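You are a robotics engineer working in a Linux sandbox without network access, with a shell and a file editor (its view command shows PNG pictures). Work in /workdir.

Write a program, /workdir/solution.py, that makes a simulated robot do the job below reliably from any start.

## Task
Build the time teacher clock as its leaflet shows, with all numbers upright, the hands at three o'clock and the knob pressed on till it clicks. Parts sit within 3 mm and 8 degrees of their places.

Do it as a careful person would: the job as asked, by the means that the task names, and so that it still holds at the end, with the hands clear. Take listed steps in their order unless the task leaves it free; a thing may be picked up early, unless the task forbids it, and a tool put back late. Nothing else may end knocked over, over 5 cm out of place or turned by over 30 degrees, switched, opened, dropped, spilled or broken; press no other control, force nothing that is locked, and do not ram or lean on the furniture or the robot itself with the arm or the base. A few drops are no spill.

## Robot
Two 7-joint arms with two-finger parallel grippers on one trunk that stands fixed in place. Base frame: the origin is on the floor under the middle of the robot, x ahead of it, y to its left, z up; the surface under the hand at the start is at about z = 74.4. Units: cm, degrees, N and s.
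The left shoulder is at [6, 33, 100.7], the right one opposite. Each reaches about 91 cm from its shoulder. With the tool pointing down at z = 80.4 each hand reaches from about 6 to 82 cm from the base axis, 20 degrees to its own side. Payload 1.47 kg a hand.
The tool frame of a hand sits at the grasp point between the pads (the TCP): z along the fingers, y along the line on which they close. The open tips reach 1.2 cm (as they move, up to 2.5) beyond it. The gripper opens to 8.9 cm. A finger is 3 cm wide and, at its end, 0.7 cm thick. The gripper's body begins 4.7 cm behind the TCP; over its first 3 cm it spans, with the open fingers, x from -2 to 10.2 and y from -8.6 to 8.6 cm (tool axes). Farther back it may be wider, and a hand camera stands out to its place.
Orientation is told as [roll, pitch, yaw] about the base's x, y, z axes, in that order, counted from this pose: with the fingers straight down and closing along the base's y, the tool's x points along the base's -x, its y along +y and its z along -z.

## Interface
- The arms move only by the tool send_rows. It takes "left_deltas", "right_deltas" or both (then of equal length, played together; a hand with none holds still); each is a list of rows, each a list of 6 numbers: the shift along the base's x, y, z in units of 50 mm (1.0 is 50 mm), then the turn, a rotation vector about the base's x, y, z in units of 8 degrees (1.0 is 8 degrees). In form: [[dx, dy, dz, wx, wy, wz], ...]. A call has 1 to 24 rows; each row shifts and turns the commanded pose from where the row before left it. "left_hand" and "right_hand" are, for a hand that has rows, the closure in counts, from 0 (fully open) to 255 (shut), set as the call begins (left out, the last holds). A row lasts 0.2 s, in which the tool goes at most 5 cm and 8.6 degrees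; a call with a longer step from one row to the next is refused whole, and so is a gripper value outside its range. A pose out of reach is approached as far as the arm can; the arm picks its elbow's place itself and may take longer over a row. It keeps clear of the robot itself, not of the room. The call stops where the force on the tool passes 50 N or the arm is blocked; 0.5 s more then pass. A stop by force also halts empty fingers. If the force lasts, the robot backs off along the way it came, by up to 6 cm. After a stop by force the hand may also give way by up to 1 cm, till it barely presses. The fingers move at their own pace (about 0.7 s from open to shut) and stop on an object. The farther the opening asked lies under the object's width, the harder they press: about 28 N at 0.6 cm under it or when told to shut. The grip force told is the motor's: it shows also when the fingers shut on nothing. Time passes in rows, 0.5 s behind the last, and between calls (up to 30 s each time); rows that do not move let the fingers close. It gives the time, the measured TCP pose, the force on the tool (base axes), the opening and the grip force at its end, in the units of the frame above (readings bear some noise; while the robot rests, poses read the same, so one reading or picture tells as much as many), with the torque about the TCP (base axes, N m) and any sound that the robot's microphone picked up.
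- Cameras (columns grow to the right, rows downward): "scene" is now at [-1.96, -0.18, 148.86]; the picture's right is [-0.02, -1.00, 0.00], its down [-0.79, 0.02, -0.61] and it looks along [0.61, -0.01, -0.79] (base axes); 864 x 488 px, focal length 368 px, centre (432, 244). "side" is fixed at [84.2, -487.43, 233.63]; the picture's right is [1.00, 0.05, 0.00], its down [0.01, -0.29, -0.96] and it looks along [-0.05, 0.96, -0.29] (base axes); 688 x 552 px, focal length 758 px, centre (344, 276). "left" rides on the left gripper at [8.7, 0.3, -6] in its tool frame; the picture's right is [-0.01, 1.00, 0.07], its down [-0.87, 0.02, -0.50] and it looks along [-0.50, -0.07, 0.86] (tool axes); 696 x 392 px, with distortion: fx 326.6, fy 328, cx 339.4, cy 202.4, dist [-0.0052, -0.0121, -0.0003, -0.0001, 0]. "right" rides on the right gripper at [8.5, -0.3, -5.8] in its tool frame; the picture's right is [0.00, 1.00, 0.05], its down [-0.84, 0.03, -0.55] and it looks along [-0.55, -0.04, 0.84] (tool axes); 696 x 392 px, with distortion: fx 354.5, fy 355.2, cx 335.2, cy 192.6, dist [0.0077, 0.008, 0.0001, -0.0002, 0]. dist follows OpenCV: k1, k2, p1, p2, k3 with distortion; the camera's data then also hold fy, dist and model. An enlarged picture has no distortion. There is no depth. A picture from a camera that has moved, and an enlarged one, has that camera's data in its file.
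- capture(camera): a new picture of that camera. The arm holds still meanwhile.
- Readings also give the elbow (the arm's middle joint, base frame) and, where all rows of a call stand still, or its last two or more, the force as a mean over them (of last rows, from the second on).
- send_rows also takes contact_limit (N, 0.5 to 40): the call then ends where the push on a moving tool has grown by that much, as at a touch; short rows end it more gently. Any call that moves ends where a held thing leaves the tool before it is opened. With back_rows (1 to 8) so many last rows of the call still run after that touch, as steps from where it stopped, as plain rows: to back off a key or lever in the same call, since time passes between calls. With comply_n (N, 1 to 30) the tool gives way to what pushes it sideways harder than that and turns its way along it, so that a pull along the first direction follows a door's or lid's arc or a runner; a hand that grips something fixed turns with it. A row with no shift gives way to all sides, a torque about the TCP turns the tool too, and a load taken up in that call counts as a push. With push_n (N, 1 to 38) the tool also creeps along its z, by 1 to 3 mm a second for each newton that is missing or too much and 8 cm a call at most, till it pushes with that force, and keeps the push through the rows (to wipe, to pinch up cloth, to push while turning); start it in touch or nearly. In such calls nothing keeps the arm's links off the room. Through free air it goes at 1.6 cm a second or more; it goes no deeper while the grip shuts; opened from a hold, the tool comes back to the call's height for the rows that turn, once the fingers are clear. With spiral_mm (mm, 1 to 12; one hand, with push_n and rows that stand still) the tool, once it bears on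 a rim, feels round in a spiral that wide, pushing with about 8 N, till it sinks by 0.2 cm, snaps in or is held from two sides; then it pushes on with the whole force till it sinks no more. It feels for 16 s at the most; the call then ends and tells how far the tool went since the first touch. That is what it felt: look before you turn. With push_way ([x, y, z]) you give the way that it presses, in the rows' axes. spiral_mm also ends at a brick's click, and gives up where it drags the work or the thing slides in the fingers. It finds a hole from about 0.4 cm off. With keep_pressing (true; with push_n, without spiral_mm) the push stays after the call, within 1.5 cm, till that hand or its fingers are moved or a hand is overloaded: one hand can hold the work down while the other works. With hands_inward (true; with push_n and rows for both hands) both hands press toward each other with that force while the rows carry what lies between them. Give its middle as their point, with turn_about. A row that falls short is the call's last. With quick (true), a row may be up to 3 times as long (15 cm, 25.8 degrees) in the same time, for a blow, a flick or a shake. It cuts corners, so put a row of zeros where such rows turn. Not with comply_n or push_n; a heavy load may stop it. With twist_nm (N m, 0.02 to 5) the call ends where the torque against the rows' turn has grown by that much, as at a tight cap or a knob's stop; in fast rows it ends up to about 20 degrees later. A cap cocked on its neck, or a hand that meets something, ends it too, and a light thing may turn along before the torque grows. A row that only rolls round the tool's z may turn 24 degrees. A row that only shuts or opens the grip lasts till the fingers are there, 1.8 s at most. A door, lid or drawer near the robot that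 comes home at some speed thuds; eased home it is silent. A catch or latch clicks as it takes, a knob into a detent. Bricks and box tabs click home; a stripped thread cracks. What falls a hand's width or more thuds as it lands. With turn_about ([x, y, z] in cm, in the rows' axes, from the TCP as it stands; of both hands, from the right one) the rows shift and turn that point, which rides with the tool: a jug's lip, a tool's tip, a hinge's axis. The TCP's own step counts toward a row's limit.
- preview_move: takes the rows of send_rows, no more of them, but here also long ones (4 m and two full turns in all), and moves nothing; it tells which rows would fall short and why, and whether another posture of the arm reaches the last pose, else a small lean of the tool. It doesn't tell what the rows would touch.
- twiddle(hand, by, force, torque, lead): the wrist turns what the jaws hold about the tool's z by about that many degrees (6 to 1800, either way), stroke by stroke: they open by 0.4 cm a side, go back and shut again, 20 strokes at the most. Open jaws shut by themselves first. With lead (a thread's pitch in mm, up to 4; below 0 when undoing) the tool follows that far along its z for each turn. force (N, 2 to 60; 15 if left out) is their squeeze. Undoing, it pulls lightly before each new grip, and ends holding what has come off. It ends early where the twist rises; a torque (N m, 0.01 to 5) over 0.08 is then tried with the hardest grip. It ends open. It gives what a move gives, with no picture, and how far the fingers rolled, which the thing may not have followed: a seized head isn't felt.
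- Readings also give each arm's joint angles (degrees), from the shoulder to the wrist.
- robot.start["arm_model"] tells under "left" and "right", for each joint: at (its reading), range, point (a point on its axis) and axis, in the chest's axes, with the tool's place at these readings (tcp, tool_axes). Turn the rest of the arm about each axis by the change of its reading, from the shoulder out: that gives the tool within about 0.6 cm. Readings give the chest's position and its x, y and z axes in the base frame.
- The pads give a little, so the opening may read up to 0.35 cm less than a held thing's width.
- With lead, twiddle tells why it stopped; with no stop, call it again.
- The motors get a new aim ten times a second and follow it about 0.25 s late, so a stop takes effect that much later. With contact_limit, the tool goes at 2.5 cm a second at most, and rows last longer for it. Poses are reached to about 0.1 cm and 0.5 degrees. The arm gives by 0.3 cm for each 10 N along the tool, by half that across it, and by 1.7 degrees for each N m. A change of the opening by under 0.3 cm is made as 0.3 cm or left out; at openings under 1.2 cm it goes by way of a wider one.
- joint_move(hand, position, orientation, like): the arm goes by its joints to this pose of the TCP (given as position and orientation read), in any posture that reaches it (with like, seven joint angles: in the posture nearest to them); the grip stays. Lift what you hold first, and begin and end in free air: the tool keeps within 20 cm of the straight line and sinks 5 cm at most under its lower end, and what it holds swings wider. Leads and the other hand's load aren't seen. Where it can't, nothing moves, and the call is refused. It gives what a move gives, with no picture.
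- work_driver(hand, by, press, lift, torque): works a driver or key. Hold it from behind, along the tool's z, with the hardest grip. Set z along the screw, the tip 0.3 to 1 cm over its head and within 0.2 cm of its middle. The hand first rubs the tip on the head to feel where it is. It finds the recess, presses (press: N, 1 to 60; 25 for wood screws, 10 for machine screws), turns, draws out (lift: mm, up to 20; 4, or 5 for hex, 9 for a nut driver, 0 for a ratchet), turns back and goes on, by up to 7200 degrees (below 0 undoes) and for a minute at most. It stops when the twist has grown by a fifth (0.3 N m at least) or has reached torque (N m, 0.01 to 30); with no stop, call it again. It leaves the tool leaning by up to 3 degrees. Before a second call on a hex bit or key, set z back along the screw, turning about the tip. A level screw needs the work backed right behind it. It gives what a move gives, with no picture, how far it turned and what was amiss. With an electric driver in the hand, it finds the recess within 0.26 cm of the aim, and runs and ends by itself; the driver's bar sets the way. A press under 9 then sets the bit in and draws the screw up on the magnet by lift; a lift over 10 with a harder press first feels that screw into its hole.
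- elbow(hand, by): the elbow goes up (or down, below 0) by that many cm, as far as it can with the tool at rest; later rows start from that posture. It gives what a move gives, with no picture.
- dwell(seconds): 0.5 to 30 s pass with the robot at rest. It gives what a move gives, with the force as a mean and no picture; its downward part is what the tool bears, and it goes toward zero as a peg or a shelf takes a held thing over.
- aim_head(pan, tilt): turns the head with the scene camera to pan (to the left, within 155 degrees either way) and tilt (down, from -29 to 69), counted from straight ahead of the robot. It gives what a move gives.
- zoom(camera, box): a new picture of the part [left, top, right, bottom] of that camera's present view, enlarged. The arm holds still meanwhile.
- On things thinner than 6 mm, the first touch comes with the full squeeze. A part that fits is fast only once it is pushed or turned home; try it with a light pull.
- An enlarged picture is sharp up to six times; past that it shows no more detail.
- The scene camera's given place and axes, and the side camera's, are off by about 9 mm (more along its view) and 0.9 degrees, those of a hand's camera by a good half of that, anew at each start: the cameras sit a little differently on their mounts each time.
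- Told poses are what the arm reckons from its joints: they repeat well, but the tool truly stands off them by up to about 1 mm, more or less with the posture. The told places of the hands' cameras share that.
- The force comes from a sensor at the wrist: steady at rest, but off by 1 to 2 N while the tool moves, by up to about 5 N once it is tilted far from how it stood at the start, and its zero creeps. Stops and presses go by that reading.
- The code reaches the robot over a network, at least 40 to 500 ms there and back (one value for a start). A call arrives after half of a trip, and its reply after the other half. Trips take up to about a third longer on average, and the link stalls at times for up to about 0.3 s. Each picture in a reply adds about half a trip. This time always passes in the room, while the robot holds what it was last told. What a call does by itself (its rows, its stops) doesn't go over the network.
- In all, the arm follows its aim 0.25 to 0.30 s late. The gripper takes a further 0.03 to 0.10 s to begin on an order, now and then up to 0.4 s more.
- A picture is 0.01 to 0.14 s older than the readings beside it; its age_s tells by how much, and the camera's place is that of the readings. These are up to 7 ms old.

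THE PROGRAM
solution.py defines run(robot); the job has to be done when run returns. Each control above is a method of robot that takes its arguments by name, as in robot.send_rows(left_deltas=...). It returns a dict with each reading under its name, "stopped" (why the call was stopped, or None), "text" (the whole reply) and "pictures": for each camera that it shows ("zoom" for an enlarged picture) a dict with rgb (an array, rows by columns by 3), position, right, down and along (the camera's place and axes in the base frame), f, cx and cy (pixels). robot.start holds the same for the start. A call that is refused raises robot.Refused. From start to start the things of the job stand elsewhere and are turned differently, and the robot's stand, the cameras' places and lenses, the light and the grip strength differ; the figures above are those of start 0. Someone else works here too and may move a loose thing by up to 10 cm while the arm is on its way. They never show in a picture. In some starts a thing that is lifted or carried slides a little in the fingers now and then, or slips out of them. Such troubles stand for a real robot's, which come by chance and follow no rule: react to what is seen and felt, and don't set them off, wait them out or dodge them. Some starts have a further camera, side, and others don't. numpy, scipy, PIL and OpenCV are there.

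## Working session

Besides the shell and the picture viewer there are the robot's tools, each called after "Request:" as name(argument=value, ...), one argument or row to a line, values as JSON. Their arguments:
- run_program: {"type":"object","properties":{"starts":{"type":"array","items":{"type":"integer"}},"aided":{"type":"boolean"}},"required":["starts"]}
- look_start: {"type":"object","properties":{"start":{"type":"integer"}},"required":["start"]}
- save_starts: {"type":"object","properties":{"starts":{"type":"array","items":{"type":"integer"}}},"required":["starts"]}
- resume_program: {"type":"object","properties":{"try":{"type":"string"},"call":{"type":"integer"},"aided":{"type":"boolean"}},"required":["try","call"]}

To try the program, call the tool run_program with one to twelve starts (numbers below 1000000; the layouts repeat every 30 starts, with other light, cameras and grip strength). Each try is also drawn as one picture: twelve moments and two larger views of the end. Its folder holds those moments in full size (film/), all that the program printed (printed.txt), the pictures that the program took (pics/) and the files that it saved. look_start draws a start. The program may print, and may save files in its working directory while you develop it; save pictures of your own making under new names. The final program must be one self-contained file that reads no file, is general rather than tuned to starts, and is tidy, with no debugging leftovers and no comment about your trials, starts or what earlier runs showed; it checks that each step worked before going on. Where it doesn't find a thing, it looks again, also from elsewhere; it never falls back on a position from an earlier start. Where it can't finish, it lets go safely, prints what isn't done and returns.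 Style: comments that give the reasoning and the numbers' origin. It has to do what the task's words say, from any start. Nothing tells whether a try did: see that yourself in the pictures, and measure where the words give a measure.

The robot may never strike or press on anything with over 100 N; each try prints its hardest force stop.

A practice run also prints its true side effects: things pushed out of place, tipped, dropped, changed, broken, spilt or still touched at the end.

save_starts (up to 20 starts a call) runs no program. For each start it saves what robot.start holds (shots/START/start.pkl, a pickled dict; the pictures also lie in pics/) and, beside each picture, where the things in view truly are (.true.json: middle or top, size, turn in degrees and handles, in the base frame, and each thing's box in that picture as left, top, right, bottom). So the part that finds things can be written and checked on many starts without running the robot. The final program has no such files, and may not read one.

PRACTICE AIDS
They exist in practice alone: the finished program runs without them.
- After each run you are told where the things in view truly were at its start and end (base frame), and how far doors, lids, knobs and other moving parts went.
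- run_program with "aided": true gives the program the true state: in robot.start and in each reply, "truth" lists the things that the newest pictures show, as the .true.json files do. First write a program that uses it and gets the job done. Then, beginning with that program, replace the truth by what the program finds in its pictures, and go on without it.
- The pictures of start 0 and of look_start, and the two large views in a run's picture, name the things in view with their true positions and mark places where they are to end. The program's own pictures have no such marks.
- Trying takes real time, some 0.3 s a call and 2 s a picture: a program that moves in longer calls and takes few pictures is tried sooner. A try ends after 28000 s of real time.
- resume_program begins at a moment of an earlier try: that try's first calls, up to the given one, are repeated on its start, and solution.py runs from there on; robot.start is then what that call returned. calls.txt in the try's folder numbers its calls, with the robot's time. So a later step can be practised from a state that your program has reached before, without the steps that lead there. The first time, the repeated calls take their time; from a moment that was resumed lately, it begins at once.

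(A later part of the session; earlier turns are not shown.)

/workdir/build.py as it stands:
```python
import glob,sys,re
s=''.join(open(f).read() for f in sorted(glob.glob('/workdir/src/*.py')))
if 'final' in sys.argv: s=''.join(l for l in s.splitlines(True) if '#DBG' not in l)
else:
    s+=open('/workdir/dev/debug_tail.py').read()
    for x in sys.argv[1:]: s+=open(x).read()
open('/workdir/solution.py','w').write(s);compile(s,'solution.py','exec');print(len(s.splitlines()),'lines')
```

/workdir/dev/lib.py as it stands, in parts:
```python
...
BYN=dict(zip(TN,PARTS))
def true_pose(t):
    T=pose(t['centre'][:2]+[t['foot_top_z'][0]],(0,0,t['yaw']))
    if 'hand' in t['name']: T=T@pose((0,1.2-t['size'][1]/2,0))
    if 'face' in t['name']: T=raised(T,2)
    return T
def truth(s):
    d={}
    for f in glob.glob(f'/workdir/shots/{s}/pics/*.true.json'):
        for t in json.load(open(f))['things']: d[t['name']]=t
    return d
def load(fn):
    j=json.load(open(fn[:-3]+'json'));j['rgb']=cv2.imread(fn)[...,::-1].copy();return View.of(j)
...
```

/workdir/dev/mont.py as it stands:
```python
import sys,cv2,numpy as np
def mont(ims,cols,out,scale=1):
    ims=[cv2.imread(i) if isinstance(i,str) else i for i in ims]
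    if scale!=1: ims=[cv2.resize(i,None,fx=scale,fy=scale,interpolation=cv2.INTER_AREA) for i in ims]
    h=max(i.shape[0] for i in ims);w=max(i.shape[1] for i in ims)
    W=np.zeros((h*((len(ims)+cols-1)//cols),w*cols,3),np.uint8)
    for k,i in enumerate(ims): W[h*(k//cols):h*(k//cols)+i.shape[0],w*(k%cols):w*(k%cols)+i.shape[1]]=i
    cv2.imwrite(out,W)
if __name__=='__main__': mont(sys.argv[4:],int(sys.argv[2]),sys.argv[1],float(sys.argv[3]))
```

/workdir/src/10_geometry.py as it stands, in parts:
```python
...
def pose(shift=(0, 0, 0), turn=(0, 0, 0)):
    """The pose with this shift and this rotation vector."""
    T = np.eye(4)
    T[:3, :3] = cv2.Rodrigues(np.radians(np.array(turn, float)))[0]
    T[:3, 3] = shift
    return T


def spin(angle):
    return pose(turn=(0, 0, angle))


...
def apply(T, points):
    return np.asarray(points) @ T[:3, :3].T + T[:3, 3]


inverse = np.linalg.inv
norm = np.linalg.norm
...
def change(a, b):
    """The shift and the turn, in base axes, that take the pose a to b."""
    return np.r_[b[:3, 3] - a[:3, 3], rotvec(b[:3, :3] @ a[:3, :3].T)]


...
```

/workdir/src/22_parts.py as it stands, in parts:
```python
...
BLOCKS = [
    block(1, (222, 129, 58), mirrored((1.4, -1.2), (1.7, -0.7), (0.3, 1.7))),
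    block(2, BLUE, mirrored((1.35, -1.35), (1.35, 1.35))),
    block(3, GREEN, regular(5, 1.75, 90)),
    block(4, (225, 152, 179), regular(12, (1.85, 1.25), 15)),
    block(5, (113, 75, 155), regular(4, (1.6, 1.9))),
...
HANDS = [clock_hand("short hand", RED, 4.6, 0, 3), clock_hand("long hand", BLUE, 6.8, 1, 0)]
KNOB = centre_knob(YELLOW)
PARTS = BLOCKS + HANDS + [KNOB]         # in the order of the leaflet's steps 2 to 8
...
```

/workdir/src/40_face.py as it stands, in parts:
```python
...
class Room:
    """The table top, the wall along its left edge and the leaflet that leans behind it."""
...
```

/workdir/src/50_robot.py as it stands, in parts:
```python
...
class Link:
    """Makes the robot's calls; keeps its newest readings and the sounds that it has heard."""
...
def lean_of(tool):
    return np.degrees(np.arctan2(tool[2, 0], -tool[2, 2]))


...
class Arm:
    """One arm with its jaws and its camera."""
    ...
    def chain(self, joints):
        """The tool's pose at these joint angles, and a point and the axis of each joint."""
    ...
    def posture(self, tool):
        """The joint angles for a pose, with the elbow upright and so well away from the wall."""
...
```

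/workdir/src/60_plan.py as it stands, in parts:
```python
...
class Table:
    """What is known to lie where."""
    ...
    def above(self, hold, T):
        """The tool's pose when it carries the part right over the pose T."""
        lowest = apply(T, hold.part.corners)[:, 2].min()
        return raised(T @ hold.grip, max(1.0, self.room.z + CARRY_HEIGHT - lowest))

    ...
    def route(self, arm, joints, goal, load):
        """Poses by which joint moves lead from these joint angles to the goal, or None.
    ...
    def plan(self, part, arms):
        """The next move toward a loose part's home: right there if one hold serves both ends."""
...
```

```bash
        raise Trouble(f"the fingers cannot get at the {part.name}")

    def landings(self, hold, lean):
        """Moves that end with this lean, and with the part or a fingertip on the table."""
        hanging = np.vstack([finger_points(hold.width), apply(inverse(hold.grip), hold.part.corners)])
        for (detour, spot), roll in itertools.product(self.free_spots(hold.part, hold.arm)[:40],
                                                      (0, -45, 45, -90, 90, -135, 135)):
            tool = tool_pose((0, 0, 0), bearing(spot - hold.arm.shoulder) + roll, lean)
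            T = tool @ inverse(hold.grip)
            T = pose(spot - (*apply(T, hold.part.middle)[:2], apply(tool, hanging)[:, 2].min())) @ T
            yield Move(detour + abs(roll) / 200 + self.effort(hold, T, PICK_PLAY), hold, spot=T)


E
python3 - <<'E'
s=open('/workdir/src/70_job.py').read()
a=s.index('    def viewpoints');b=s.index('        shots, face = [], self.table.face')
s=s[:a]+'''    def viewpoints(self, arm, point, away, count):
        """Poses from which the hand camera sees a point from `away` cm, as unlike as can be."""
        outward, choice = bearing(point - arm.shoulder), []
        for roll, lean in itertools.product(range(-150, 151, 30), (-5, 15, 35, 55)):
            turned = tool_pose((0, 0, 0), outward + roll, lean)
            aim = apply(turned @ arm.camera, (0, 0, away))
            # The point is seen off the picture's middle, which tells a turn from a shift.
            for offset in (3 * heading(outward + 2 * roll + 6 * lean), -5 * heading(outward)):
                tool = pose(point + offset - aim) @ turned
                if (arm.strain(tool) < 0.7 and self.table.room_to_spare(arm, tool) > 3.5
                        and (lean < 50 or norm(point - arm.shoulder) > 76)):
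                    choice.append(tool)
                    break

        def novelty(tool):
            return min(norm([wrap(facing_of(tool) - facing_of(T)), 3 * (lean_of(tool) - lean_of(T))])
                       for T in chosen)

        chosen = choice[:1]
        while len(chosen) < min(count, len(choice)):
            chosen.append(max(choice, key=novelty))
        return sorted(chosen, key=lambda T: abs(arm.roll(T) - arm.roll(arm.tool)))

    def calibrate(self, arm):
        """Finds how the camera sits on the hand from very different views of the ticks."""
'''+s[b:]
s=s.replace('''        for tool in sorted(chosen, key=lambda T: abs(arm.roll(T) - arm.roll(arm.tool))):
            self.travel''','''        for tool in self.viewpoints(arm, face[:3, 3], 24, 6):
            self.travel''')
s=s.replace('''        wide = self.head.glance()
        middle = wooden''','''        self.head.mount = np.eye(4)
        wide = self.head.glance()
        middle = wooden''')
a=s.index('    def survey(self)')
s=s[:a]+'''    def follow_face(self, view):
        """Brings the face's pose up to date; False if it has gone far from where it was."""
        table, slack = self.table, (1, 1, 0.1, 0.02, 0.02, 5)
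        ticks = face_by_ticks(view, table.face, slack)
        if ticks is None:   # the ticks repeat every 30 degrees, so they only follow small turns
            rough = face_by_pockets(view, table.face, np.arange(-9, 10, 1.5), table.fitted, 2)
            ticks = face_by_ticks(view, rough, slack)
        if ticks is not None:
            trace("  face", len(ticks.points), change(table.face, ticks.pose).round(2)[[0, 1, 2, 5]])  #DBG
            table.face = levelled(ticks.pose)
        return ticks is not None

    def study_face(self):
        """Finds the face with the scene camera, wherever it is now, and returns the close view."""
        table, wide = self.table, self.head.glance()
        around = at_height(regular(12, FACE_RADIUS + 2), 0)
        view = self.head.study(wide, table.face[:3, 3] + around)
        if not self.follow_face(view):
            middle = wooden_disc(wide, table.face[2, 3])
            view = self.head.study(wide, middle + around)
            table.face = face_by_pockets(view, pose(middle), np.arange(0, 360, 1.5), table.fitted, 3)
            if not self.follow_face(view):
                raise Trouble("the clock face's ticks are not in sight")
            # Blocks hide their pockets, but their numerals tell the hours apart even better.
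            table.face = max((table.face @ spin(30 * hour) for hour in range(12)), key=lambda T: sum(
                match([view], part, T @ part.home, sunk=part.sunk).score for part in table.fitted))
        return view

    def note(self, part, T, tolerance=0.25):
        """Books a part that was seen at T as fitted or as loose."""
        table = self.table
        table.forget(part)
        off = inverse(table.face @ part.home) @ T
        # A hand may still be turned on the pin, and the knob still stand high on it.
        seated = (norm(off[:2, 3]) < tolerance and tilt_of(off) < 6
                  and abs(off[2, 3]) < (1.0 if part is KNOB else tolerance)
                  and (abs(yaw_of(off)) < 6 or part.kind != "block"))
        if seated:
            table.fitted[part] = part.home @ spin(yaw_of(off) * (part.kind == "hand"))
        else:
            table.loose[part] = levelled(T) if tilt_of(T) < 6 else T

    def confirm(self, part, view, tolerance=0.25):
        """Whether this view shows the part in its seat; if so, it is booked as fitted."""
        table = self.table
        home = table.face @ part.home
        seen = match([view], part, table.face @ table.fitted.get(part, part.home), sunk=part.sunk)
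        if part.kind == "hand" and seen.score < SURE:
            seen = max(seen, *(match([view], part, home @ spin(turn)) for turn in range(0, 360, 10)))
        trace("  confirm", part.name, round(seen.score, 2), change(home, seen.pose).round(2)[[0, 1, 5]])  #DBG
        keep("home", part, view, seen.pose)  #DBG
        table.forget(part)
        # The hubs hide each other, so less of a hand's outline can agree.
        if seen.score > (0.5 if part.kind == "block" else 0.35):
            self.note(part, seen.pose, tolerance)
        table.loose.pop(part, None)     # one view cannot tell a shift from a height
        return part in table.fitted

    def examine(self, part, point, radius):
        """Looks from three sides for a part that may lie in any way; True if it is found."""
        table = self.table
        table.forget(part)
        arm, tools = max(((arm, self.viewpoints(arm, point, 21, 3)) for arm in self.arms),
                         key=lambda way: 100 * len(way[1]) - norm(point - way[0].shoulder))
        views = []
        for tool in tools:
            self.travel(arm, tool)
            arm.jaws(6)
            views.append(arm.look())
            keep("exam", part, views[-1], pose(point))  #DBG
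        ground, best = np.r_[point[:2], table.room.z], Sighting(None, 0.0)
        heights = np.arange(0.5, CARRY_HEIGHT, 0.3)
        for middle in patches(views, part, ground, radius, heights, table.unclaimed(part))[:4]:
            best = max(best, any_way_up(views, part, middle))
            if best.score > SURE:
                break
        found = best.score > (0.33 if part.kind == "block" else 0.5)
        trace("  examine", part.name, point.round(1), round(best.score, 2), best.pose is not None and (best.pose[:3, 3].round(2), round(tilt_of(best.pose)), round(yaw_of(best.pose))))  #DBG
        if found:
            any(self.follow_face(view) for view in views if view.shows(table.face[:3, 3]))
            self.note(part, best.pose)
            keep("found", part, views[-1], best.pose, back=1)  #DBG
        return found

    def hunt(self, part, view):
        """Searches for a part that does not stand upright in the open."""
        table, room = self.table, self.table.room
        # The height that is tried lies between the table and the face: it may be on either.
        marks = patches([view], part, np.r_[room.top.mean(0), room.z], 70, [2], table.unclaimed(part))
        marks.sort(key=lambda middle: -any_way_up([view], part, middle).score)
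        sweep = [spot for spot in level_grid((52, 0, room.z + 1), 54, 18).reshape(-1, 3)
                 if room.margin(spot) > 0]
        sweep.sort(key=lambda spot: norm(spot - self.last_trouble))
        any(self.examine(part, point, radius) for point, radius in
            [(mark, 3) for mark in marks[:2]] + [(spot, 11) for spot in sweep])

    def survey(self):
        """Finds the face and every part anew."""
        table, room = self.table, self.table.room
        view = self.study_face()
        for part in PARTS:
            self.confirm(part, view, 0.35 if part in table.fitted else 0.2)
        # Strong paints go first and are then ruled out for the others; the plain knob goes last.
        wanted = sorted((part for part in PARTS if part not in table.fitted),
                        key=lambda part: (part is KNOB, -norm(tint(part.paint))))
        if wanted:
            view = self.head.study(self.head.glance(), at_height(room.top, room.z))
        for part in wanted:
            seen = find(view, part, np.r_[room.top.mean(0), room.z], 70, table.unclaimed(part))
            trace(" survey", part.name, seen.pose[:3, 3].round(1), round(yaw_of(seen.pose)), round(seen.score, 2))  #DBG
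            foot = view.on_level(view.project(seen.pose[:3, 3]), table.face[2, 3])
            if seen.score > SURE and norm(foot - table.face[:3, 3]) > FACE_RADIUS:
                table.loose[part] = levelled(seen.pose)
        for part in wanted:
            if part not in table.loose:
                self.hunt(part, view)

    def look_for(self, part, arm):
        """Brings a loose part's pose up to date from the hand that hovers over it."""
        expected, view = self.table.loose[part], arm.look()
        seen, upright = match([view], part, expected), tilt_of(expected) < 1
        for radius in (3, 13):
            if upright and seen.score < 0.8:
                seen = max(seen, find(view, part, expected[:3, 3], radius, self.table.unclaimed(part)))
        if upright and part.kind == "block":    # an 8 looks almost the same upside down
            seen = max(match([view], part, seen.pose @ spin(turn), reach=0.2) for turn in (0, 180))
        trace("  look", round(seen.score, 2), change(expected, seen.pose).round(2)[[0, 1, 5]])  #DBG
        keep("pick", part, view, seen.pose)  #DBG
        if seen.score < (SURE if upright else 0.2):
            raise Trouble(f"the {part.name} is not where it was")
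        if upright and part is KNOB:            # it is round
            seen.pose[:3, :3] = expected[:3, :3]
        self.table.loose[part] = seen.pose
        return seen.pose

    def in_jaws(self, hold, held, view):
        """The held part's pose in the tool's frame, as this view shows it."""
        tool, part = hold.arm.tool, hold.part
        # The jaws centre a part and square a block up. It can still sink or slide between them
        # and pitch about their line, and a hand can also turn on its round hub.
        slack = {"block": (0.15, 0.02, 0.1, 0.1, 3, 0.2), "hand": (0.1, 0.02, 0.05, 0.1, 2, 5),
                 "knob": (0.1, 0.02, 0.06, 0.1, 0.7, 0.01)}[part.kind]
        seen = max(match([view], part, raised(tool @ held, -sunk), slack, facing=facing_of(tool))
                   for sunk in (0, 0.4))
        lv = spin(-facing_of(tool))  #DBG
        trace("  jaws", round(seen.score, 2), change(lv @ tool @ held, lv @ seen.pose).round(2))  #DBG
        keep("jaws", hold.part, view, seen.pose, tool=tool, held=held)  #DBG
        if seen.score < 0.4:
            raise Trouble(f"the {part.name} has shifted in the jaws")
        return inverse(tool) @ seen.pose

    # ---- Moving about ----

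    def park(self, arm):
        if not arm.parked:
            if self.table is None:
                arm.jump(arm.rest)
            else:
                self.travel(arm, arm.rest)
            arm.parked = True

    def travel(self, arm, goal, load=np.empty((0, 3))):
        """Takes a hand that is already above the parts to another such pose."""
        if goal is not arm.rest:
            for other in self.arms:
                if other is not arm:
                    self.park(other)
        path = self.table.route(arm, np.array(arm.reading("joint angles")), goal, load)
        if path is None:
            raise Trouble(f"the {arm.side} arm has no free way")
        arm.parked = False
        for tool in path:
            arm.jump(tool)

    def clear_away(self):
        """Sets down whatever is held, and takes both arms out of the work and out of the view."""
        for arm in self.arms:
            if not arm.parked and self.table is not None:
                self.last_trouble, ground = arm.tool[:3, 3], self.table.room.z
                if arm.grips():
                    if not arm.pushed:
                        arm.approach(raised(arm.aim, ground + 2 - arm.aim[2, 3]), 0.2, contact_limit=4)
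                    arm.jaws(arm.gap + RELEASE_PLAY)
                arm.lift_to(ground + CARRY_HEIGHT + 3)
            self.park(arm)

    # ---- Handling the parts ----

    def pick(self, hold):
        """Lifts the part and returns its pose in the tool's frame; None if it has been moved."""
        table, arm, part = self.table, hold.arm, hold.part
        expected = table.loose[part]
        self.travel(arm, table.above(hold, expected))
        arm.jaws(hold.width + PICK_PLAY)
        T = self.look_for(part, arm)
        shift, turn = norm(change(expected, T).reshape(2, 3), axis=1)
        if shift > 1 or turn > 15 or table.effort(hold, T, PICK_PLAY) == np.inf:
            return None
        tool = T @ hold.grip
        arm.move(raised(tool, 3.5))
        if part.kind == "hand" and hold.exact:  # a hub is so low that the ground is found by touch
            arm.move(raised(tool, 0.5), contact_limit=5)
            arm.approach(raised(tool, -1), 0.1, contact_limit=3)
            trace("  touch", round(arm.tool[2, 3] - tool[2, 3], 2))  #DBG
            arm.move(raised(arm.aim, 0.25))
        else:
            arm.move(tool, contact_limit=5)
        arm.jaws(hold.width - (0.8 if hold.exact else 1.8))    # 0.6 under gives the full force
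        trace("  grip", arm.gap, round(hold.width, 2), arm.reading("finger_force"))  #DBG
        if not hold.firm():
            arm.jaws(max(arm.gap + RELEASE_PLAY, hold.width + PICK_PLAY))
            arm.lift_to(table.above(hold, T)[2, 3])
            self.look_for(part, arm)
            return None
        missed = apply(inverse(arm.tool), tool[:3, 3])
        arm.lift_to(table.above(hold, T)[2, 3])
        return pose(missed * (1, 0, 1)) @ inverse(hold.grip)

    def set_down(self, hold, held, spot):
        """Lowers the held part onto a spot till it touches, and lets go."""
        table, arm, tool = self.table, hold.arm, spot @ inverse(held)
        self.travel(arm, table.above(hold, spot), apply(held, hold.part.corners))
        arm.move(raised(tool, 1), contact_limit=5)
        arm.approach(raised(tool, -0.8), 0.1, contact_limit=3)
        arm.jaws(hold.width + (RELEASE_PLAY if hold.exact else PICK_PLAY))
        arm.lift_to(table.above(hold, spot)[2, 3])
        table.loose[hold.part] = spot
        if not hold.exact:
            self.examine(hold.part, apply(spot, hold.part.middle), 6)

    def feel_in(self, hold, tool, entry):
        """Lowers the held part from over its seat's entry; returns how far it has gone in."""
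        arm = hold.arm
        arm.move(raised(tool, entry + 0.5), contact_limit=6)
        idle = arm.reading("force")[2]
        arm.approach(raised(tool, -0.3), 0.12, contact_limit=6)
        trace("  sunk", change(tool, arm.tool).round(2), idle)  #DBG
        # What catches on the chamfer slips in when rubbed round. The push is light, since a part
        # creeps up the pads from about 8 N on.
        for radius in (0.12, 0.28):
            if arm.tool[2, 3] - tool[2, 3] > 0.2 + radius and hold.firm():
                arm.press(idle + 5, [(0, 0, 0), *at_height(regular(8, radius), 0), (0, 0, 0)])
                trace("  rubbed", change(tool, arm.tool).round(2), arm.reading("force"))  #DBG
        if not hold.firm():
            raise Trouble(f"the {hold.part.name} has slipped")
        return tool[2, 3] + entry - arm.tool[2, 3]

    def insert(self, hold, held, seat):
        """Puts the held part into its pocket or onto the pin, lets go and checks it."""
        table, arm, part = self.table, hold.arm, hold.part
        entry = part.sunk or PIN_HEIGHT - seat[2, 3]
        for _ in range(3):
            # A camera that faces off the dial has to stand farther in to see enough ticks.
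            above = table.above(hold, table.face @ seat)
            outward = table.face[:3, :2] @ seat[:2, 3] / POCKET_CIRCLE
            lookout = pose(-5 * outward * max(0, outward @ heading(facing_of(above)) - 0.2)) @ above
            self.travel(arm, lookout if arm.strain(lookout) < np.inf else above,
                        apply(held, part.corners))
            view = arm.look()
            if not self.follow_face(view):
                raise Trouble("the face is not where it was")
            held = self.in_jaws(hold, held, view)
            tool = table.face @ seat @ inverse(held)
            if norm(change(arm.aim, tool)[:2]) > 0.4:
                arm.move(raised(tool, above[2, 3] - tool[2, 3]))
            if self.feel_in(hold, tool, entry) > (0.25 if part.kind == "block" else 0.5):
                break
            arm.lift_to(above[2, 3])
        else:
            raise Trouble(f"the {part.name} does not go in")
        arm.jaws(hold.width + RELEASE_PLAY)
        arm.lift_to(above[2, 3] + 1)
        view = arm.look()
        self.follow_face(view)
        if not self.confirm(part, view):
            self.examine(part, apply(table.face @ part.home, part.middle), 6)

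    def fit(self, part):
        """Brings a part home, by way of other places if need be."""
        table = self.table
        for _ in range(8):
            if part not in table.loose:
                break
            move = table.plan(part, self.arms)
            hold = move.hold
            trace("  plan", hold.arm.side, "lean", round(lean_of(table.loose[hold.part] @ hold.grip)), "cost", round(move.cost, 2), "" if move.spot is None else move.spot[:2, 3].round(), "" if hold.exact else ("RESCUE", hold.part.name, round(tilt_of(move.spot))))  #DBG
            held = self.pick(hold)
            try:
                if held is not None and move.seat is None:
                    self.set_down(hold, held, move.spot)
                elif held is not None:
                    self.insert(hold, held, move.seat)
            except Trouble:
                if hold.arm.grips():    # the place that it came from is known to be free
                    hold.arm.lift_to(table.above(hold, table.loose[hold.part])[2, 3])
                    self.set_down(hold, held, table.loose[hold.part])
                raise
        if part not in table.fitted:
            raise Trouble(f"the {part.name} has not come to its place")

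    def set_hand(self, part):
        """Swings a hand that sits turned on the pin to its hour, between loose jaws."""
        table, home = self.table, self.table.face @ part.home
        turn = yaw_of(inverse(part.home) @ table.fitted[part])
        arc = [home @ spin(angle) for angle in np.linspace(turn, 0, 2 + int(abs(turn) / 8))]
        move = min(Move(hold.cost + max(table.effort(hold, T, PICK_PLAY) for T in arc), hold)
                   for hold in holds_of(part, self.arms, [part.by_the_blade]))
        if move.cost == np.inf:
            raise Trouble(f"the fingers cannot swing the {part.name}")
        hold, arm = move.hold, move.hold.arm
        self.travel(arm, table.above(hold, arc[0]))
        arm.jaws(hold.width + PICK_PLAY)
        arm.move(arc[0] @ hold.grip, contact_limit=5)
        arm.jaws(hold.width + 0.1)
        arm.send([T @ hold.grip for T in arc[1:]], contact_limit=8)
        arm.jaws(hold.width + PICK_PLAY)
        arm.lift_to(table.above(hold, home)[2, 3] + 4)

    def set_hands(self):
        """Sees to it that the hands on the pin are well within the 8 degrees allowed."""
        for _ in range(5):
            astray = [part for part in HANDS if part in self.table.fitted
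                      and abs(yaw_of(inverse(part.home) @ self.table.fitted[part])) > 4]
            if not astray:
                return
            trace("  SWING", astray[-1].name)  #DBG
            self.set_hand(astray[-1])
            self.clear_away()
            self.survey()
        raise Trouble("the hands do not stay at three o'clock")

    def clicked(self):
        return "snap" in self.link.sounds or "click" in self.link.sounds

    def press_knob(self):
        """Presses the knob with the shut fingertips, harder and harder till it clicks."""
        table = self.table
        top = apply(table.face @ KNOB.home, (0, 0, KNOB.height))
        ways = [(arm, pinching(top, facing, lean, 0)) for arm in self.arms
                for facing in range(0, 360, 30) for lean in (0, 5, 10, 20)]
        arm, tool = min(ways, key=lambda way: (
            way[0].strain(raised(way[1], 3)) + lean_of(way[1]) / 5 + 0.3 * way[0].parked
            + max(0, 3 - table.room_to_spare(*way)) + norm(change(way[0].tool, way[1])) / 900))
        self.travel(arm, raised(tool, 3))
        arm.jaws(0)
        if not arm.approach(raised(tool, -0.6), 0.15, contact_limit=4)["stopped"]:
            raise Trouble("the knob is not on the pin")
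        trace("  knob", change(tool, arm.tool).round(2))  #DBG
        # The arm springs sideways as it pushes; giving way keeps that load off the pin.
        for force in (12, 20, 28, 34, 38, 38):
            if not self.clicked():
                arm.press(force, np.zeros((5, 3)), comply_n=4)
                trace("  press", force, change(tool, arm.tool).round(2), arm.reading("force"), self.link.sounds)  #DBG
        arm.lift_to(tool[2, 3] + 4)
        if not self.clicked():
            raise Trouble("the knob has not clicked")

    # ---- The leaflet's steps ----

    def next_step(self):
        """Does the first thing that is not done; False if there is none."""
        self.set_hands()
        missing = [part for part in PARTS if part not in self.table.fitted]
        if missing:
            trace(missing[0].name)  #DBG
            if missing[0] is KNOB and KNOB in self.table.loose:
                self.link.sounds = ""
            self.fit(missing[0])
        elif not self.clicked():
            self.press_knob()
        else:
            return False
        return True

    def build(self):
        """Works until a fresh look finds nothing left to do. After a trouble it looks anew."""
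        setbacks, calibrated = collections.Counter(), False
        while True:
            try:
                self.clear_away()
                if not calibrated:
                    self.first_look(sum(setbacks.values()))
                    calibrated = True
                self.survey()
                if not self.next_step():
                    return self.clear_away()
                self.table.shake = 0.0
                while self.next_step():
                    pass
                trouble = Trouble("the parts do not stay in their places")
            except Trouble as caught:
                trouble = caught
                trace("TROUBLE", trouble)  #DBG
            stage = len(self.table.fitted) if calibrated else -1
            setbacks[stage] += 1
            if setbacks[stage] > 6:
                raise trouble
            if calibrated:
                self.table.shake = 0.7 * (setbacks[stage] - 1)


'''
s=s.replace('''    def first_look(self):
        """Finds the face and the room with the scene camera, to about a centimetre."""
        self.link.call("aim_head", pan=0, tilt=50)
''','''    def first_look(self, attempt):
        """Finds the face and the room, and brings all three cameras to agree on them."""
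        self.link.call("aim_head", pan=(0, -8, 8)[attempt % 3], tilt=(50, 54)[attempt % 2])
''')
s=s.replace("        self.table = None\n","        self.table = None\n        self.last_trouble = np.zeros(3)     # where a hand was when its work broke off\n")
s=s.replace("pose(ticks.pose[:3, 3], (0, 0, yaw_of(ticks.pose)))","levelled(ticks.pose)")
open('/workdir/src/70_job.py','w').write(s)
s=open('/workdir/src/10_geometry.py').read()
s=s.replace('''def unit(''','''def levelled(T):
    return pose(T[:3, 3], (0, 0, yaw_of(T)))


def unit(''')
s=s.replace("import itertools","import collections\nimport itertools")
open('/workdir/src/10_geometry.py','w').write(s)
s=open('/workdir/src/22_parts.py').read()
s=s.replace("        self.middle = np","        self.sunk = max(0.0, -home[2, 3])\n        self.middle = np")
open('/workdir/src/22_parts.py','w').write(s)
s=open('/workdir/src/30_vision.py').read()
s=s.replace('''    if best.score > 0.4 and part.kind == "block":     # an 8 looks almost the same upside down
        best = max(match([view], part, best.pose @ spin(turn), reach=0.2) for turn in (0, 180))
    return best
''','''    return right_way_round(view, part, best)


def right_way_round(view, part, seen):
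    """An 8 looks almost the same upside down, so a block is tried both ways."""
    if part.kind != "block" or seen.score < 0.4:
        return seen
    return max(match([view], part, seen.pose @ spin(turn), reach=0.2) for turn in (0, 180))
''')
open('/workdir/src/30_vision.py','w').write(s)
s=open('/workdir/src/70_job.py').read()
s=s.replace('''        if upright and part.kind == "block":    # an 8 looks almost the same upside down
            seen = max(match([view], part, seen.pose @ spin(turn), reach=0.2) for turn in (0, 180))
''','''        if upright:
            seen = right_way_round(view, part, seen)
''')
open('/workdir/src/70_job.py','w').write(s)
E
cat > /workdir/src/90_main.py <<'E'
def run(robot):
    builder = Builder(robot)
    try:
        builder.build()
        print("The clock is built: all parts are seen in their places and the knob has clicked.")
    except Trouble as trouble:
        fitted = builder.table.fitted if builder.table else {}
        left = [part.name for part in PARTS if part not in fitted]
        print(f"Not finished: {trouble}. Not in place: {', '.join(left) or 'nothing'}. "
              f"The knob has {'' if builder.clicked() else 'not '}clicked.")
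        try:
            builder.clear_away()
        except Trouble as hindrance:
            print(f"The arms are not clear: {hindrance}.")
E
cd /workdir; cat dev/t_plan.py; python3 build.py
```

```text
from lib import *
RM=pickle.load(open('../data/rooms.pkl','rb'))
class Rb: pass
E=np.empty((0,3))
for s in RM:
    TR=truth(s);rb=Rb();rb.start=pickle.load(open(f'../shots/{s}/start.pkl','rb'));L=Link(rb);arms=[Arm(L,x) for x in('left','right')]
    R=Room.__new__(Room);R.__dict__=RM[s];tb=Table(R,true_pose(TR['wooden clock face']))
    tb.loose={p:true_pose(TR[n]) for n,p in BYN.items()};o=[];t0=time.time();at={a:a.rest for a in arms};Q=[];err=[]
    def go(a,T,load=E):
        r=tb.route(a,a.posture(at[a]),T,load);at[a]=T
        for x in r or []: Q.append(a.posture(x));err.append(norm(change(a.chain(Q[-1])[0],x)))
        return str(len(r)) if r else 'X'
    for p in PARTS:
        x=''
        for k in range(4):
            try: h,T=tb.plan(p,arms)
            except Trouble as e: x+='NOWAY';break
            x+=f'{h.arm.side[0]}{lean_of(h.grip):.0f}:'
            for a in arms:
                if a is not h.arm and at[a] is not a.rest: x+=go(a,a.rest)
            x+=go(h.arm,tb.carried(tb.loose[p])@h.grip)+go(h.arm,tb.carried(tb.face@p.home if T is None else T)@h.grip,apply(inverse(h.grip),p.corners))
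            if T is None: break
            tb.loose[p]=T;x+='>'
        o.append(x);del tb.loose[p];tb.fitted.append(p)
    print(s,f'{time.time()-t0:.0f}s',' '.join(o),np.min(Q,0).round(),np.max(Q,0).round(),round(max(err),2),flush=True)
1877 lines
```

```bash
cd /workdir/dev && cat > t_plan.py <<'E'
from lib import *
RM=pickle.load(open('../data/rooms.pkl','rb'))
class Rb: pass
E=np.empty((0,3))
seed=int(sys.argv[1]);rng=np.random.default_rng(seed)
for s in ([int(a) for a in sys.argv[2:]] or RM):
    TR=truth(s);rb=Rb();rb.start=pickle.load(open(f'../shots/{s}/start.pkl','rb'));L=Link(rb);arms=[Arm(L,x) for x in('left','right')]
    R=Room.__new__(Room);R.__dict__=RM[s];tb=Table(R,true_pose(TR['wooden clock face']))
    tb.loose={p:true_pose(TR[n]) for n,p in BYN.items()}
    if seed:
        rng=np.random.default_rng(seed*100+s)
        P=[tb.loose[p] for p in BLOCKS+[KNOB]];rng.shuffle(P)
        for p,T in zip(BLOCKS+[KNOB],P): tb.loose[p]=T@spin(rng.uniform(0,360))
        for p in HANDS: c=p.corners[:,1].max()/2-.6;tb.loose[p]=tb.loose[p]@pose((0,c,0),(0,0,rng.uniform(0,360)))@pose((0,-c,0))
        tb.face=tb.face@spin(rng.uniform(-25,25))
    o=[];t0=time.time();at={a:a.rest for a in arms};Q=[];err=[]
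    def go(a,T,load=E):
        r=tb.route(a,a.posture(at[a]),T,load);at[a]=T
        for x in r or []: Q.append(a.posture(x));err.append(norm(change(a.chain(Q[-1])[0],x)))
        return ('' if len(r)<3 else f'({len(r)})') if r else 'X'
    for p in PARTS:
        x=''
        for k in range(4):
            try: m=tb.plan(p,arms);h=m.hold
            except Trouble as e: x+='NOWAY '+str(e)+str(tb.loose[p][:2,3]);break
            q=h.part
            x+=f'{h.arm.side[0]}{lean_of(h.grip):.0f}'+('' if h.exact else 'R')+('' if q is p else 'N')
            for a in arms:
                if a is not h.arm and at[a] is not a.rest: x+=go(a,a.rest)
            T=tb.face@m.seat if m.spot is None else m.spot
            x+=go(h.arm,tb.above(h,tb.loose[q]))+go(h.arm,tb.above(h,T),apply(inverse(h.grip),q.corners))
            if m.spot is None: break
            tb.loose[q]=T;x+='>'
        o.append(x);del tb.loose[p];tb.fitted[p]=p.home
    print(s,f'{time.time()-t0:.0f}s',' '.join(x for x in o if len(x)>3),round(max(err),2),flush=True)
E
(python3 t_plan.py 0 > /tmp/p0.txt 2>&1 &) ; python3 t_plan.py 1; sleep 5; cat /tmp/p0.txt
```

```text
0 2s r30(4) r8(3) 0.02
2 2s r22>l0 0.0
3 2s l0>r8 r0>l15 r0>l22 0.02
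5 2s  0.01
6 2s  0.02
7 2s  0.02
8 2s r8>r15 l54R(3)(3)>l22(4)(3) 0.02
9 2s l15>r0 0.02
11 2s l30(4) l8>l15 0.02
15 2s r30(3) 0.02
16 2s  0.0
19 2s r8>r15 0.02
0 2s r37(4) r0(3) 0.02
2 2s r37>l0 r30(3) 0.01
3 2s r0>l8 r0>r22 0.02
5 2s r0>l0 0.0
6 2s  0.02
7 2s  0.02
8 2s l37(4) l45R(4)(4)>l0 l22>l8 0.02
9 2s l15>r0 0.02
11 2s l37(3) 0.02
15 2s l8(3) r30(3)(4) 0.02
16 2s  0.01
19 2s  0.01
```

```bash
cd /workdir/dev && (for k in 2 3 4 5 6; do python3 t_plan.py $k; done > /tmp/p0.txt 2>&1 &) ; for k in 7 8 9 10 11; do python3 t_plan.py $k; done > /tmp/p1.txt 2>&1; sleep 5; cat /tmp/p[01].txt | grep -e X -e N -e R -e rror; cd ..; python3 build.py
```

```text
15 2s r30R>r0 l15(3) 0.02
8 2s NOWAY the fingers cannot get at the number 10 block[90.9 20.2] l15>l15 0.02
8 2s NOWAY the fingers cannot get at the number 7 block[90.9 20.2] r37(3) 0.01
8 2s l22>r0 l45R(5)>l0(3) r8>l8 0.02
15 2s l30(3) r45R(3)>r0(3) 0.01
8 2s l45R(4)>l0(3) l22>l0 r0>l15 r37(3) 0.01
15 2s r30R>r0 0.01
8 2s l45R(5)>l37(4) l22>l0 r37(4) r15>l15 r30(3) 0.02
8 2s NOWAY the fingers cannot get at the number 2 block[90.9 20.2] 0.02
15 2s r45R>r0(3) 0.01
1877 lines
```

Request:
run_program(
  starts=[0,2,8,15],
)

```text
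start 0: the program ran to its end; ended at 610 s after 413 calls; force stops 0; side effects: none; picture: runs/017_start0/film.png
truly, at the start (base frame, cm): wooden clock face middle [61.7, -8.5, 77.0], turned 80.0 degrees; number one block middle [68.3, 6.2, 75.5], turned 156.0 degrees; number two block middle [68.6, 30.4, 75.5], turned -70.0 degrees; number three block middle [70.1, -28.7, 75.5], turned -147.0 degrees; number four block middle [63.9, -34.4, 75.5], turned -98.0 degrees; number five block middle [75.8, 22.0, 75.5], turned 53.0 degrees; number six block middle [78.4, -38.3, 75.5], turned 176.0 degrees; number seven block middle [60.6, -25.8, 75.5], turned 104.0 degrees; number eight block middle [76.5, 8.4, 75.5], turned -48.0 degrees; number nine block middle [35.8, 18.0, 75.5], turned 19.0 degrees; number ten block middle [48.3, -29.3, 75.5], turned 160.0 degrees; number eleven block middle [78.2, -28.5, 75.5], turned 38.0 degrees; number twelve block middle [61.4, 30.2, 75.5], turned -6.0 degrees; short clock hand middle [59.2, -43.2, 74.9], turned 71.0 degrees; long clock hand middle [65.2, 16.9, 74.9], turned -104.0 degrees; centre knob middle [55.3, 6.1, 75.4], turned 26.0 degrees
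truly, at the end (base frame, cm): wooden clock face middle [68.7, -10.2, 77.0], turned 79.0 degrees; number one block middle [60.9, -3.7, 76.7], turned 79.0 degrees; number two block middle [65.5, -0.9, 76.7], turned 79.0 degrees; number three block middle [70.3, -0.5, 76.7], turned 80.0 degrees; number four block middle [75.1, -2.7, 76.7], turned 80.0 degrees; number five block middle [78.0, -7.0, 76.7], turned 79.0 degrees; number six block middle [78.3, -11.9, 76.7], turned 79.0 degrees; number seven block middle [76.2, -16.5, 76.7], turned 79.0 degrees; number eight block middle [72.0, -19.4, 76.7], turned 79.0 degrees; number nine block middle [66.9, -19.7, 76.7], turned 79.0 degrees; number ten block middle [62.3, -17.6, 76.7], turned 79.0 degrees; number eleven block middle [59.5, -13.4, 76.7], turned 79.0 degrees; number twelve block middle [59.3, -8.5, 76.7], turned 79.0 degrees; short clock hand middle [69.0, -8.5, 76.9], turned -10.0 degrees; long clock hand middle [66.0, -9.7, 77.9], turned 80.0 degrees; centre knob middle [68.7, -10.2, 79.5], turned 64.0 degrees
The clock is built: all parts are seen in their places and the knob has clicked.
cpu 34 calls 413

start 2: the program ran to its end; ended at 770 s after 422 calls; force stops 0; side effects: none; picture: runs/017_start2/film.png
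truly, at the start (base frame, cm): wooden clock face middle [46.7, 2.3, 76.0], turned -3.0 degrees; number one block middle [52.6, -41.2, 74.5], turned 53.0 degrees; number two block middle [85.2, -31.2, 74.5], turned -141.0 degrees; number three block middle [57.6, 36.9, 74.5], turned 37.0 degrees; number four block middle [68.1, 3.9, 74.5], turned -89.0 degrees; number five block middle [60.6, 29.8, 74.5], turned 56.0 degrees; number six block middle [67.8, -5.3, 74.5], turned -28.0 degrees; number seven block middle [72.7, -23.4, 74.5], turned -86.0 degrees; number eight block middle [67.9, 34.1, 74.5], turned -117.0 degrees; number nine block middle [64.7, -38.3, 74.5], turned -57.0 degrees; number ten block middle [44.6, -21.0, 74.5], turned -123.0 degrees; number eleven block middle [74.7, -17.0, 74.5], turned -151.0 degrees; number twelve block middle [71.4, 15.6, 74.5], turned -102.0 degrees; short clock hand middle [51.5, -21.6, 73.9], turned 52.0 degrees; long clock hand middle [61.6, 22.0, 73.9], turned 37.0 degrees; centre knob middle [80.2, -0.8, 74.4], turned -138.0 degrees
truly, at the end (base frame, cm): wooden clock face middle [46.7, 2.3, 76.0], turned -3.0 degrees; number one block middle [52.1, 10.7, 75.7], turned -3.0 degrees; number two block middle [55.5, 6.8, 75.7], turned -3.0 degrees; number three block middle [56.5, 1.9, 75.7], turned -3.0 degrees; number four block middle [55.0, -3.1, 75.7], turned -2.0 degrees; number five block middle [51.2, -6.5, 75.7], turned -3.0 degrees; number six block middle [46.3, -7.5, 75.7], turned -3.0 degrees; number seven block middle [41.5, -5.9, 75.7], turned -3.0 degrees; number eight block middle [38.1, -2.2, 75.7], turned -3.0 degrees; number nine block middle [37.0, 2.9, 75.7], turned -3.0 degrees; number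 ten block middle [38.5, 7.7, 75.7], turned -3.0 degrees; number eleven block middle [42.3, 11.1, 75.7], turned -3.0 degrees; number twelve block middle [47.2, 11.9, 75.7], turned -2.0 degrees; short clock hand middle [48.5, 2.3, 75.9], turned -92.0 degrees; long clock hand middle [46.8, 5.1, 76.9], turned -3.0 degrees; centre knob middle [46.7, 2.3, 78.4], turned -60.0 degrees
The clock is built: all parts are seen in their places and the knob has clicked.
cpu 43 calls 422

start 8: the program ran to its end; ended at 724 s after 485 calls; force stops 0; side effects: none; picture: runs/017_start8/film.png
truly, at the start (base frame, cm): wooden clock face middle [68.7, 4.0, 77.3], turned -76.0 degrees; number one block middle [47.9, 12.5, 75.8], turned 165.0 degrees; number two block middle [59.9, 30.9, 75.8], turned 117.0 degrees; number three block middle [49.2, 16.8, 75.8], turned 170.0 degrees; number four block middle [76.8, -18.7, 75.8], turned -1.0 degrees; number five block middle [55.4, -35.1, 75.8], turned -91.0 degrees; number six block middle [51.1, 36.6, 75.8], turned -132.0 degrees; number seven block middle [90.9, 20.2, 75.8], turned 125.0 degrees; number eight block middle [79.4, -28.8, 75.8], turned -19.0 degrees; number nine block middle [56.8, -14.9, 75.8], turned -50.0 degrees; number ten block middle [60.8, 46.2, 75.8], turned -4.0 degrees; number eleven block middle [83.0, 32.7, 75.8], turned -170.0 degrees; number twelve block middle [45.5, -13.8, 75.8], turned -47.0 degrees; short clock hand middle [64.4, -31.0, 75.2], turned 118.0 degrees; long clock hand middle [74.4, 31.2, 75.2], turned -141.0 degrees; centre knob middle [71.7, -15.4, 75.7], turned 163.0 degrees
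truly, at the end (base frame, cm): wooden clock face middle [69.5, 12.6, 77.3], turned -81.0 degrees; number one block middle [78.9, 9.2, 77.0], turned -81.0 degrees; number two block middle [75.6, 4.9, 77.0], turned -81.0 degrees; number three block middle [71.3, 2.9, 77.0], turned -81.0 degrees; number four block middle [66.1, 3.4, 77.0], turned -81.0 degrees; number five block middle [62.0, 6.4, 77.0], turned -81.0 degrees; number six block middle [59.8, 11.0, 77.0], turned -81.0 degrees; number seven block middle [60.3, 16.1, 77.0], turned -81.0 degrees; number eight block middle [63.3, 20.2, 77.0], turned -81.0 degrees; number nine block middle [68.0, 22.2, 77.0], turned -81.0 degrees; number ten block middle [73.1, 21.7, 77.0], turned -81.0 degrees; number eleven block middle [77.1, 18.7, 77.0], turned -81.0 degrees; number twelve block middle [79.0, 14.1, 77.0], turned -81.0 degrees; short clock hand middle [69.8, 10.9, 77.2], turned -171.0 degrees; long clock hand middle [72.3, 13.0, 78.2], turned -82.0 degrees; centre knob middle [69.5, 12.6, 79.7], turned -124.0 degrees
The clock is built: all parts are seen in their places and the knob has clicked.
cpu 33 calls 485

start 15: the program ran to its end; ended at 601 s after 361 calls; force stops 0; side effects: none; picture: runs/017_start15/film.png
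truly, at the start (base frame, cm): wooden clock face middle [56.2, -5.2, 75.6], turned -90.0 degrees; number one block middle [47.5, 28.2, 74.1], turned 41.0 degrees; number two block middle [44.2, -38.6, 74.1], turned -132.0 degrees; number three block middle [60.7, -23.6, 74.1], turned -116.0 degrees; number four block middle [56.8, 19.6, 74.1], turned -172.0 degrees; number five block middle [70.6, 15.6, 74.1], turned 116.0 degrees; number six block middle [65.1, 35.1, 74.1], turned 88.0 degrees; number seven block middle [51.7, -37.8, 74.1], turned -160.0 degrees; number eight block middle [55.3, 30.3, 74.1], turned 103.0 degrees; number nine block middle [79.5, 24.5, 74.1], turned 78.0 degrees; number ten block middle [63.8, -34.9, 74.1], turned -47.0 degrees; number eleven block middle [53.2, 13.4, 74.1], turned -28.0 degrees; number twelve block middle [39.7, -27.6, 74.1], turned 144.0 degrees; short clock hand middle [34.2, 3.7, 73.5], turned 81.0 degrees; long clock hand middle [68.0, -54.0, 73.5], turned -59.0 degrees; centre knob middle [85.4, -33.2, 74.0], turned 1.0 degrees
truly, at the end (base frame, cm): wooden clock face middle [56.2, -5.2, 75.6], turned -90.0 degrees; number one block middle [65.0, -10.1, 75.3], turned -90.0 degrees; number two block middle [61.1, -13.7, 75.3], turned -90.0 degrees; number three block middle [56.4, -15.0, 75.3], turned -91.0 degrees; number four block middle [51.3, -13.6, 75.3], turned -90.0 degrees; number five block middle [47.8, -10.0, 75.3], turned -91.0 degrees; number six block middle [46.4, -5.1, 75.3], turned -90.0 degrees; number seven block middle [47.8, -0.3, 75.3], turned -90.0 degrees; number eight block middle [51.4, 3.4, 75.3], turned -90.0 degrees; number nine block middle [56.3, 4.6, 75.3], turned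 -90.0 degrees; number ten block middle [61.3, 3.3, 75.3], turned -90.0 degrees; number eleven block middle [64.7, -0.4, 75.3], turned -91.0 degrees; number twelve block middle [65.8, -5.2, 75.3], turned -90.0 degrees; short clock hand middle [56.2, -6.8, 75.5], turned 180.0 degrees; long clock hand middle [59.0, -5.3, 76.5], turned -92.0 degrees; centre knob middle [56.2, -5.2, 78.0], turned -104.0 degrees
The clock is built: all parts are seen in their places and the knob has clicked.
cpu 22 calls 361
```

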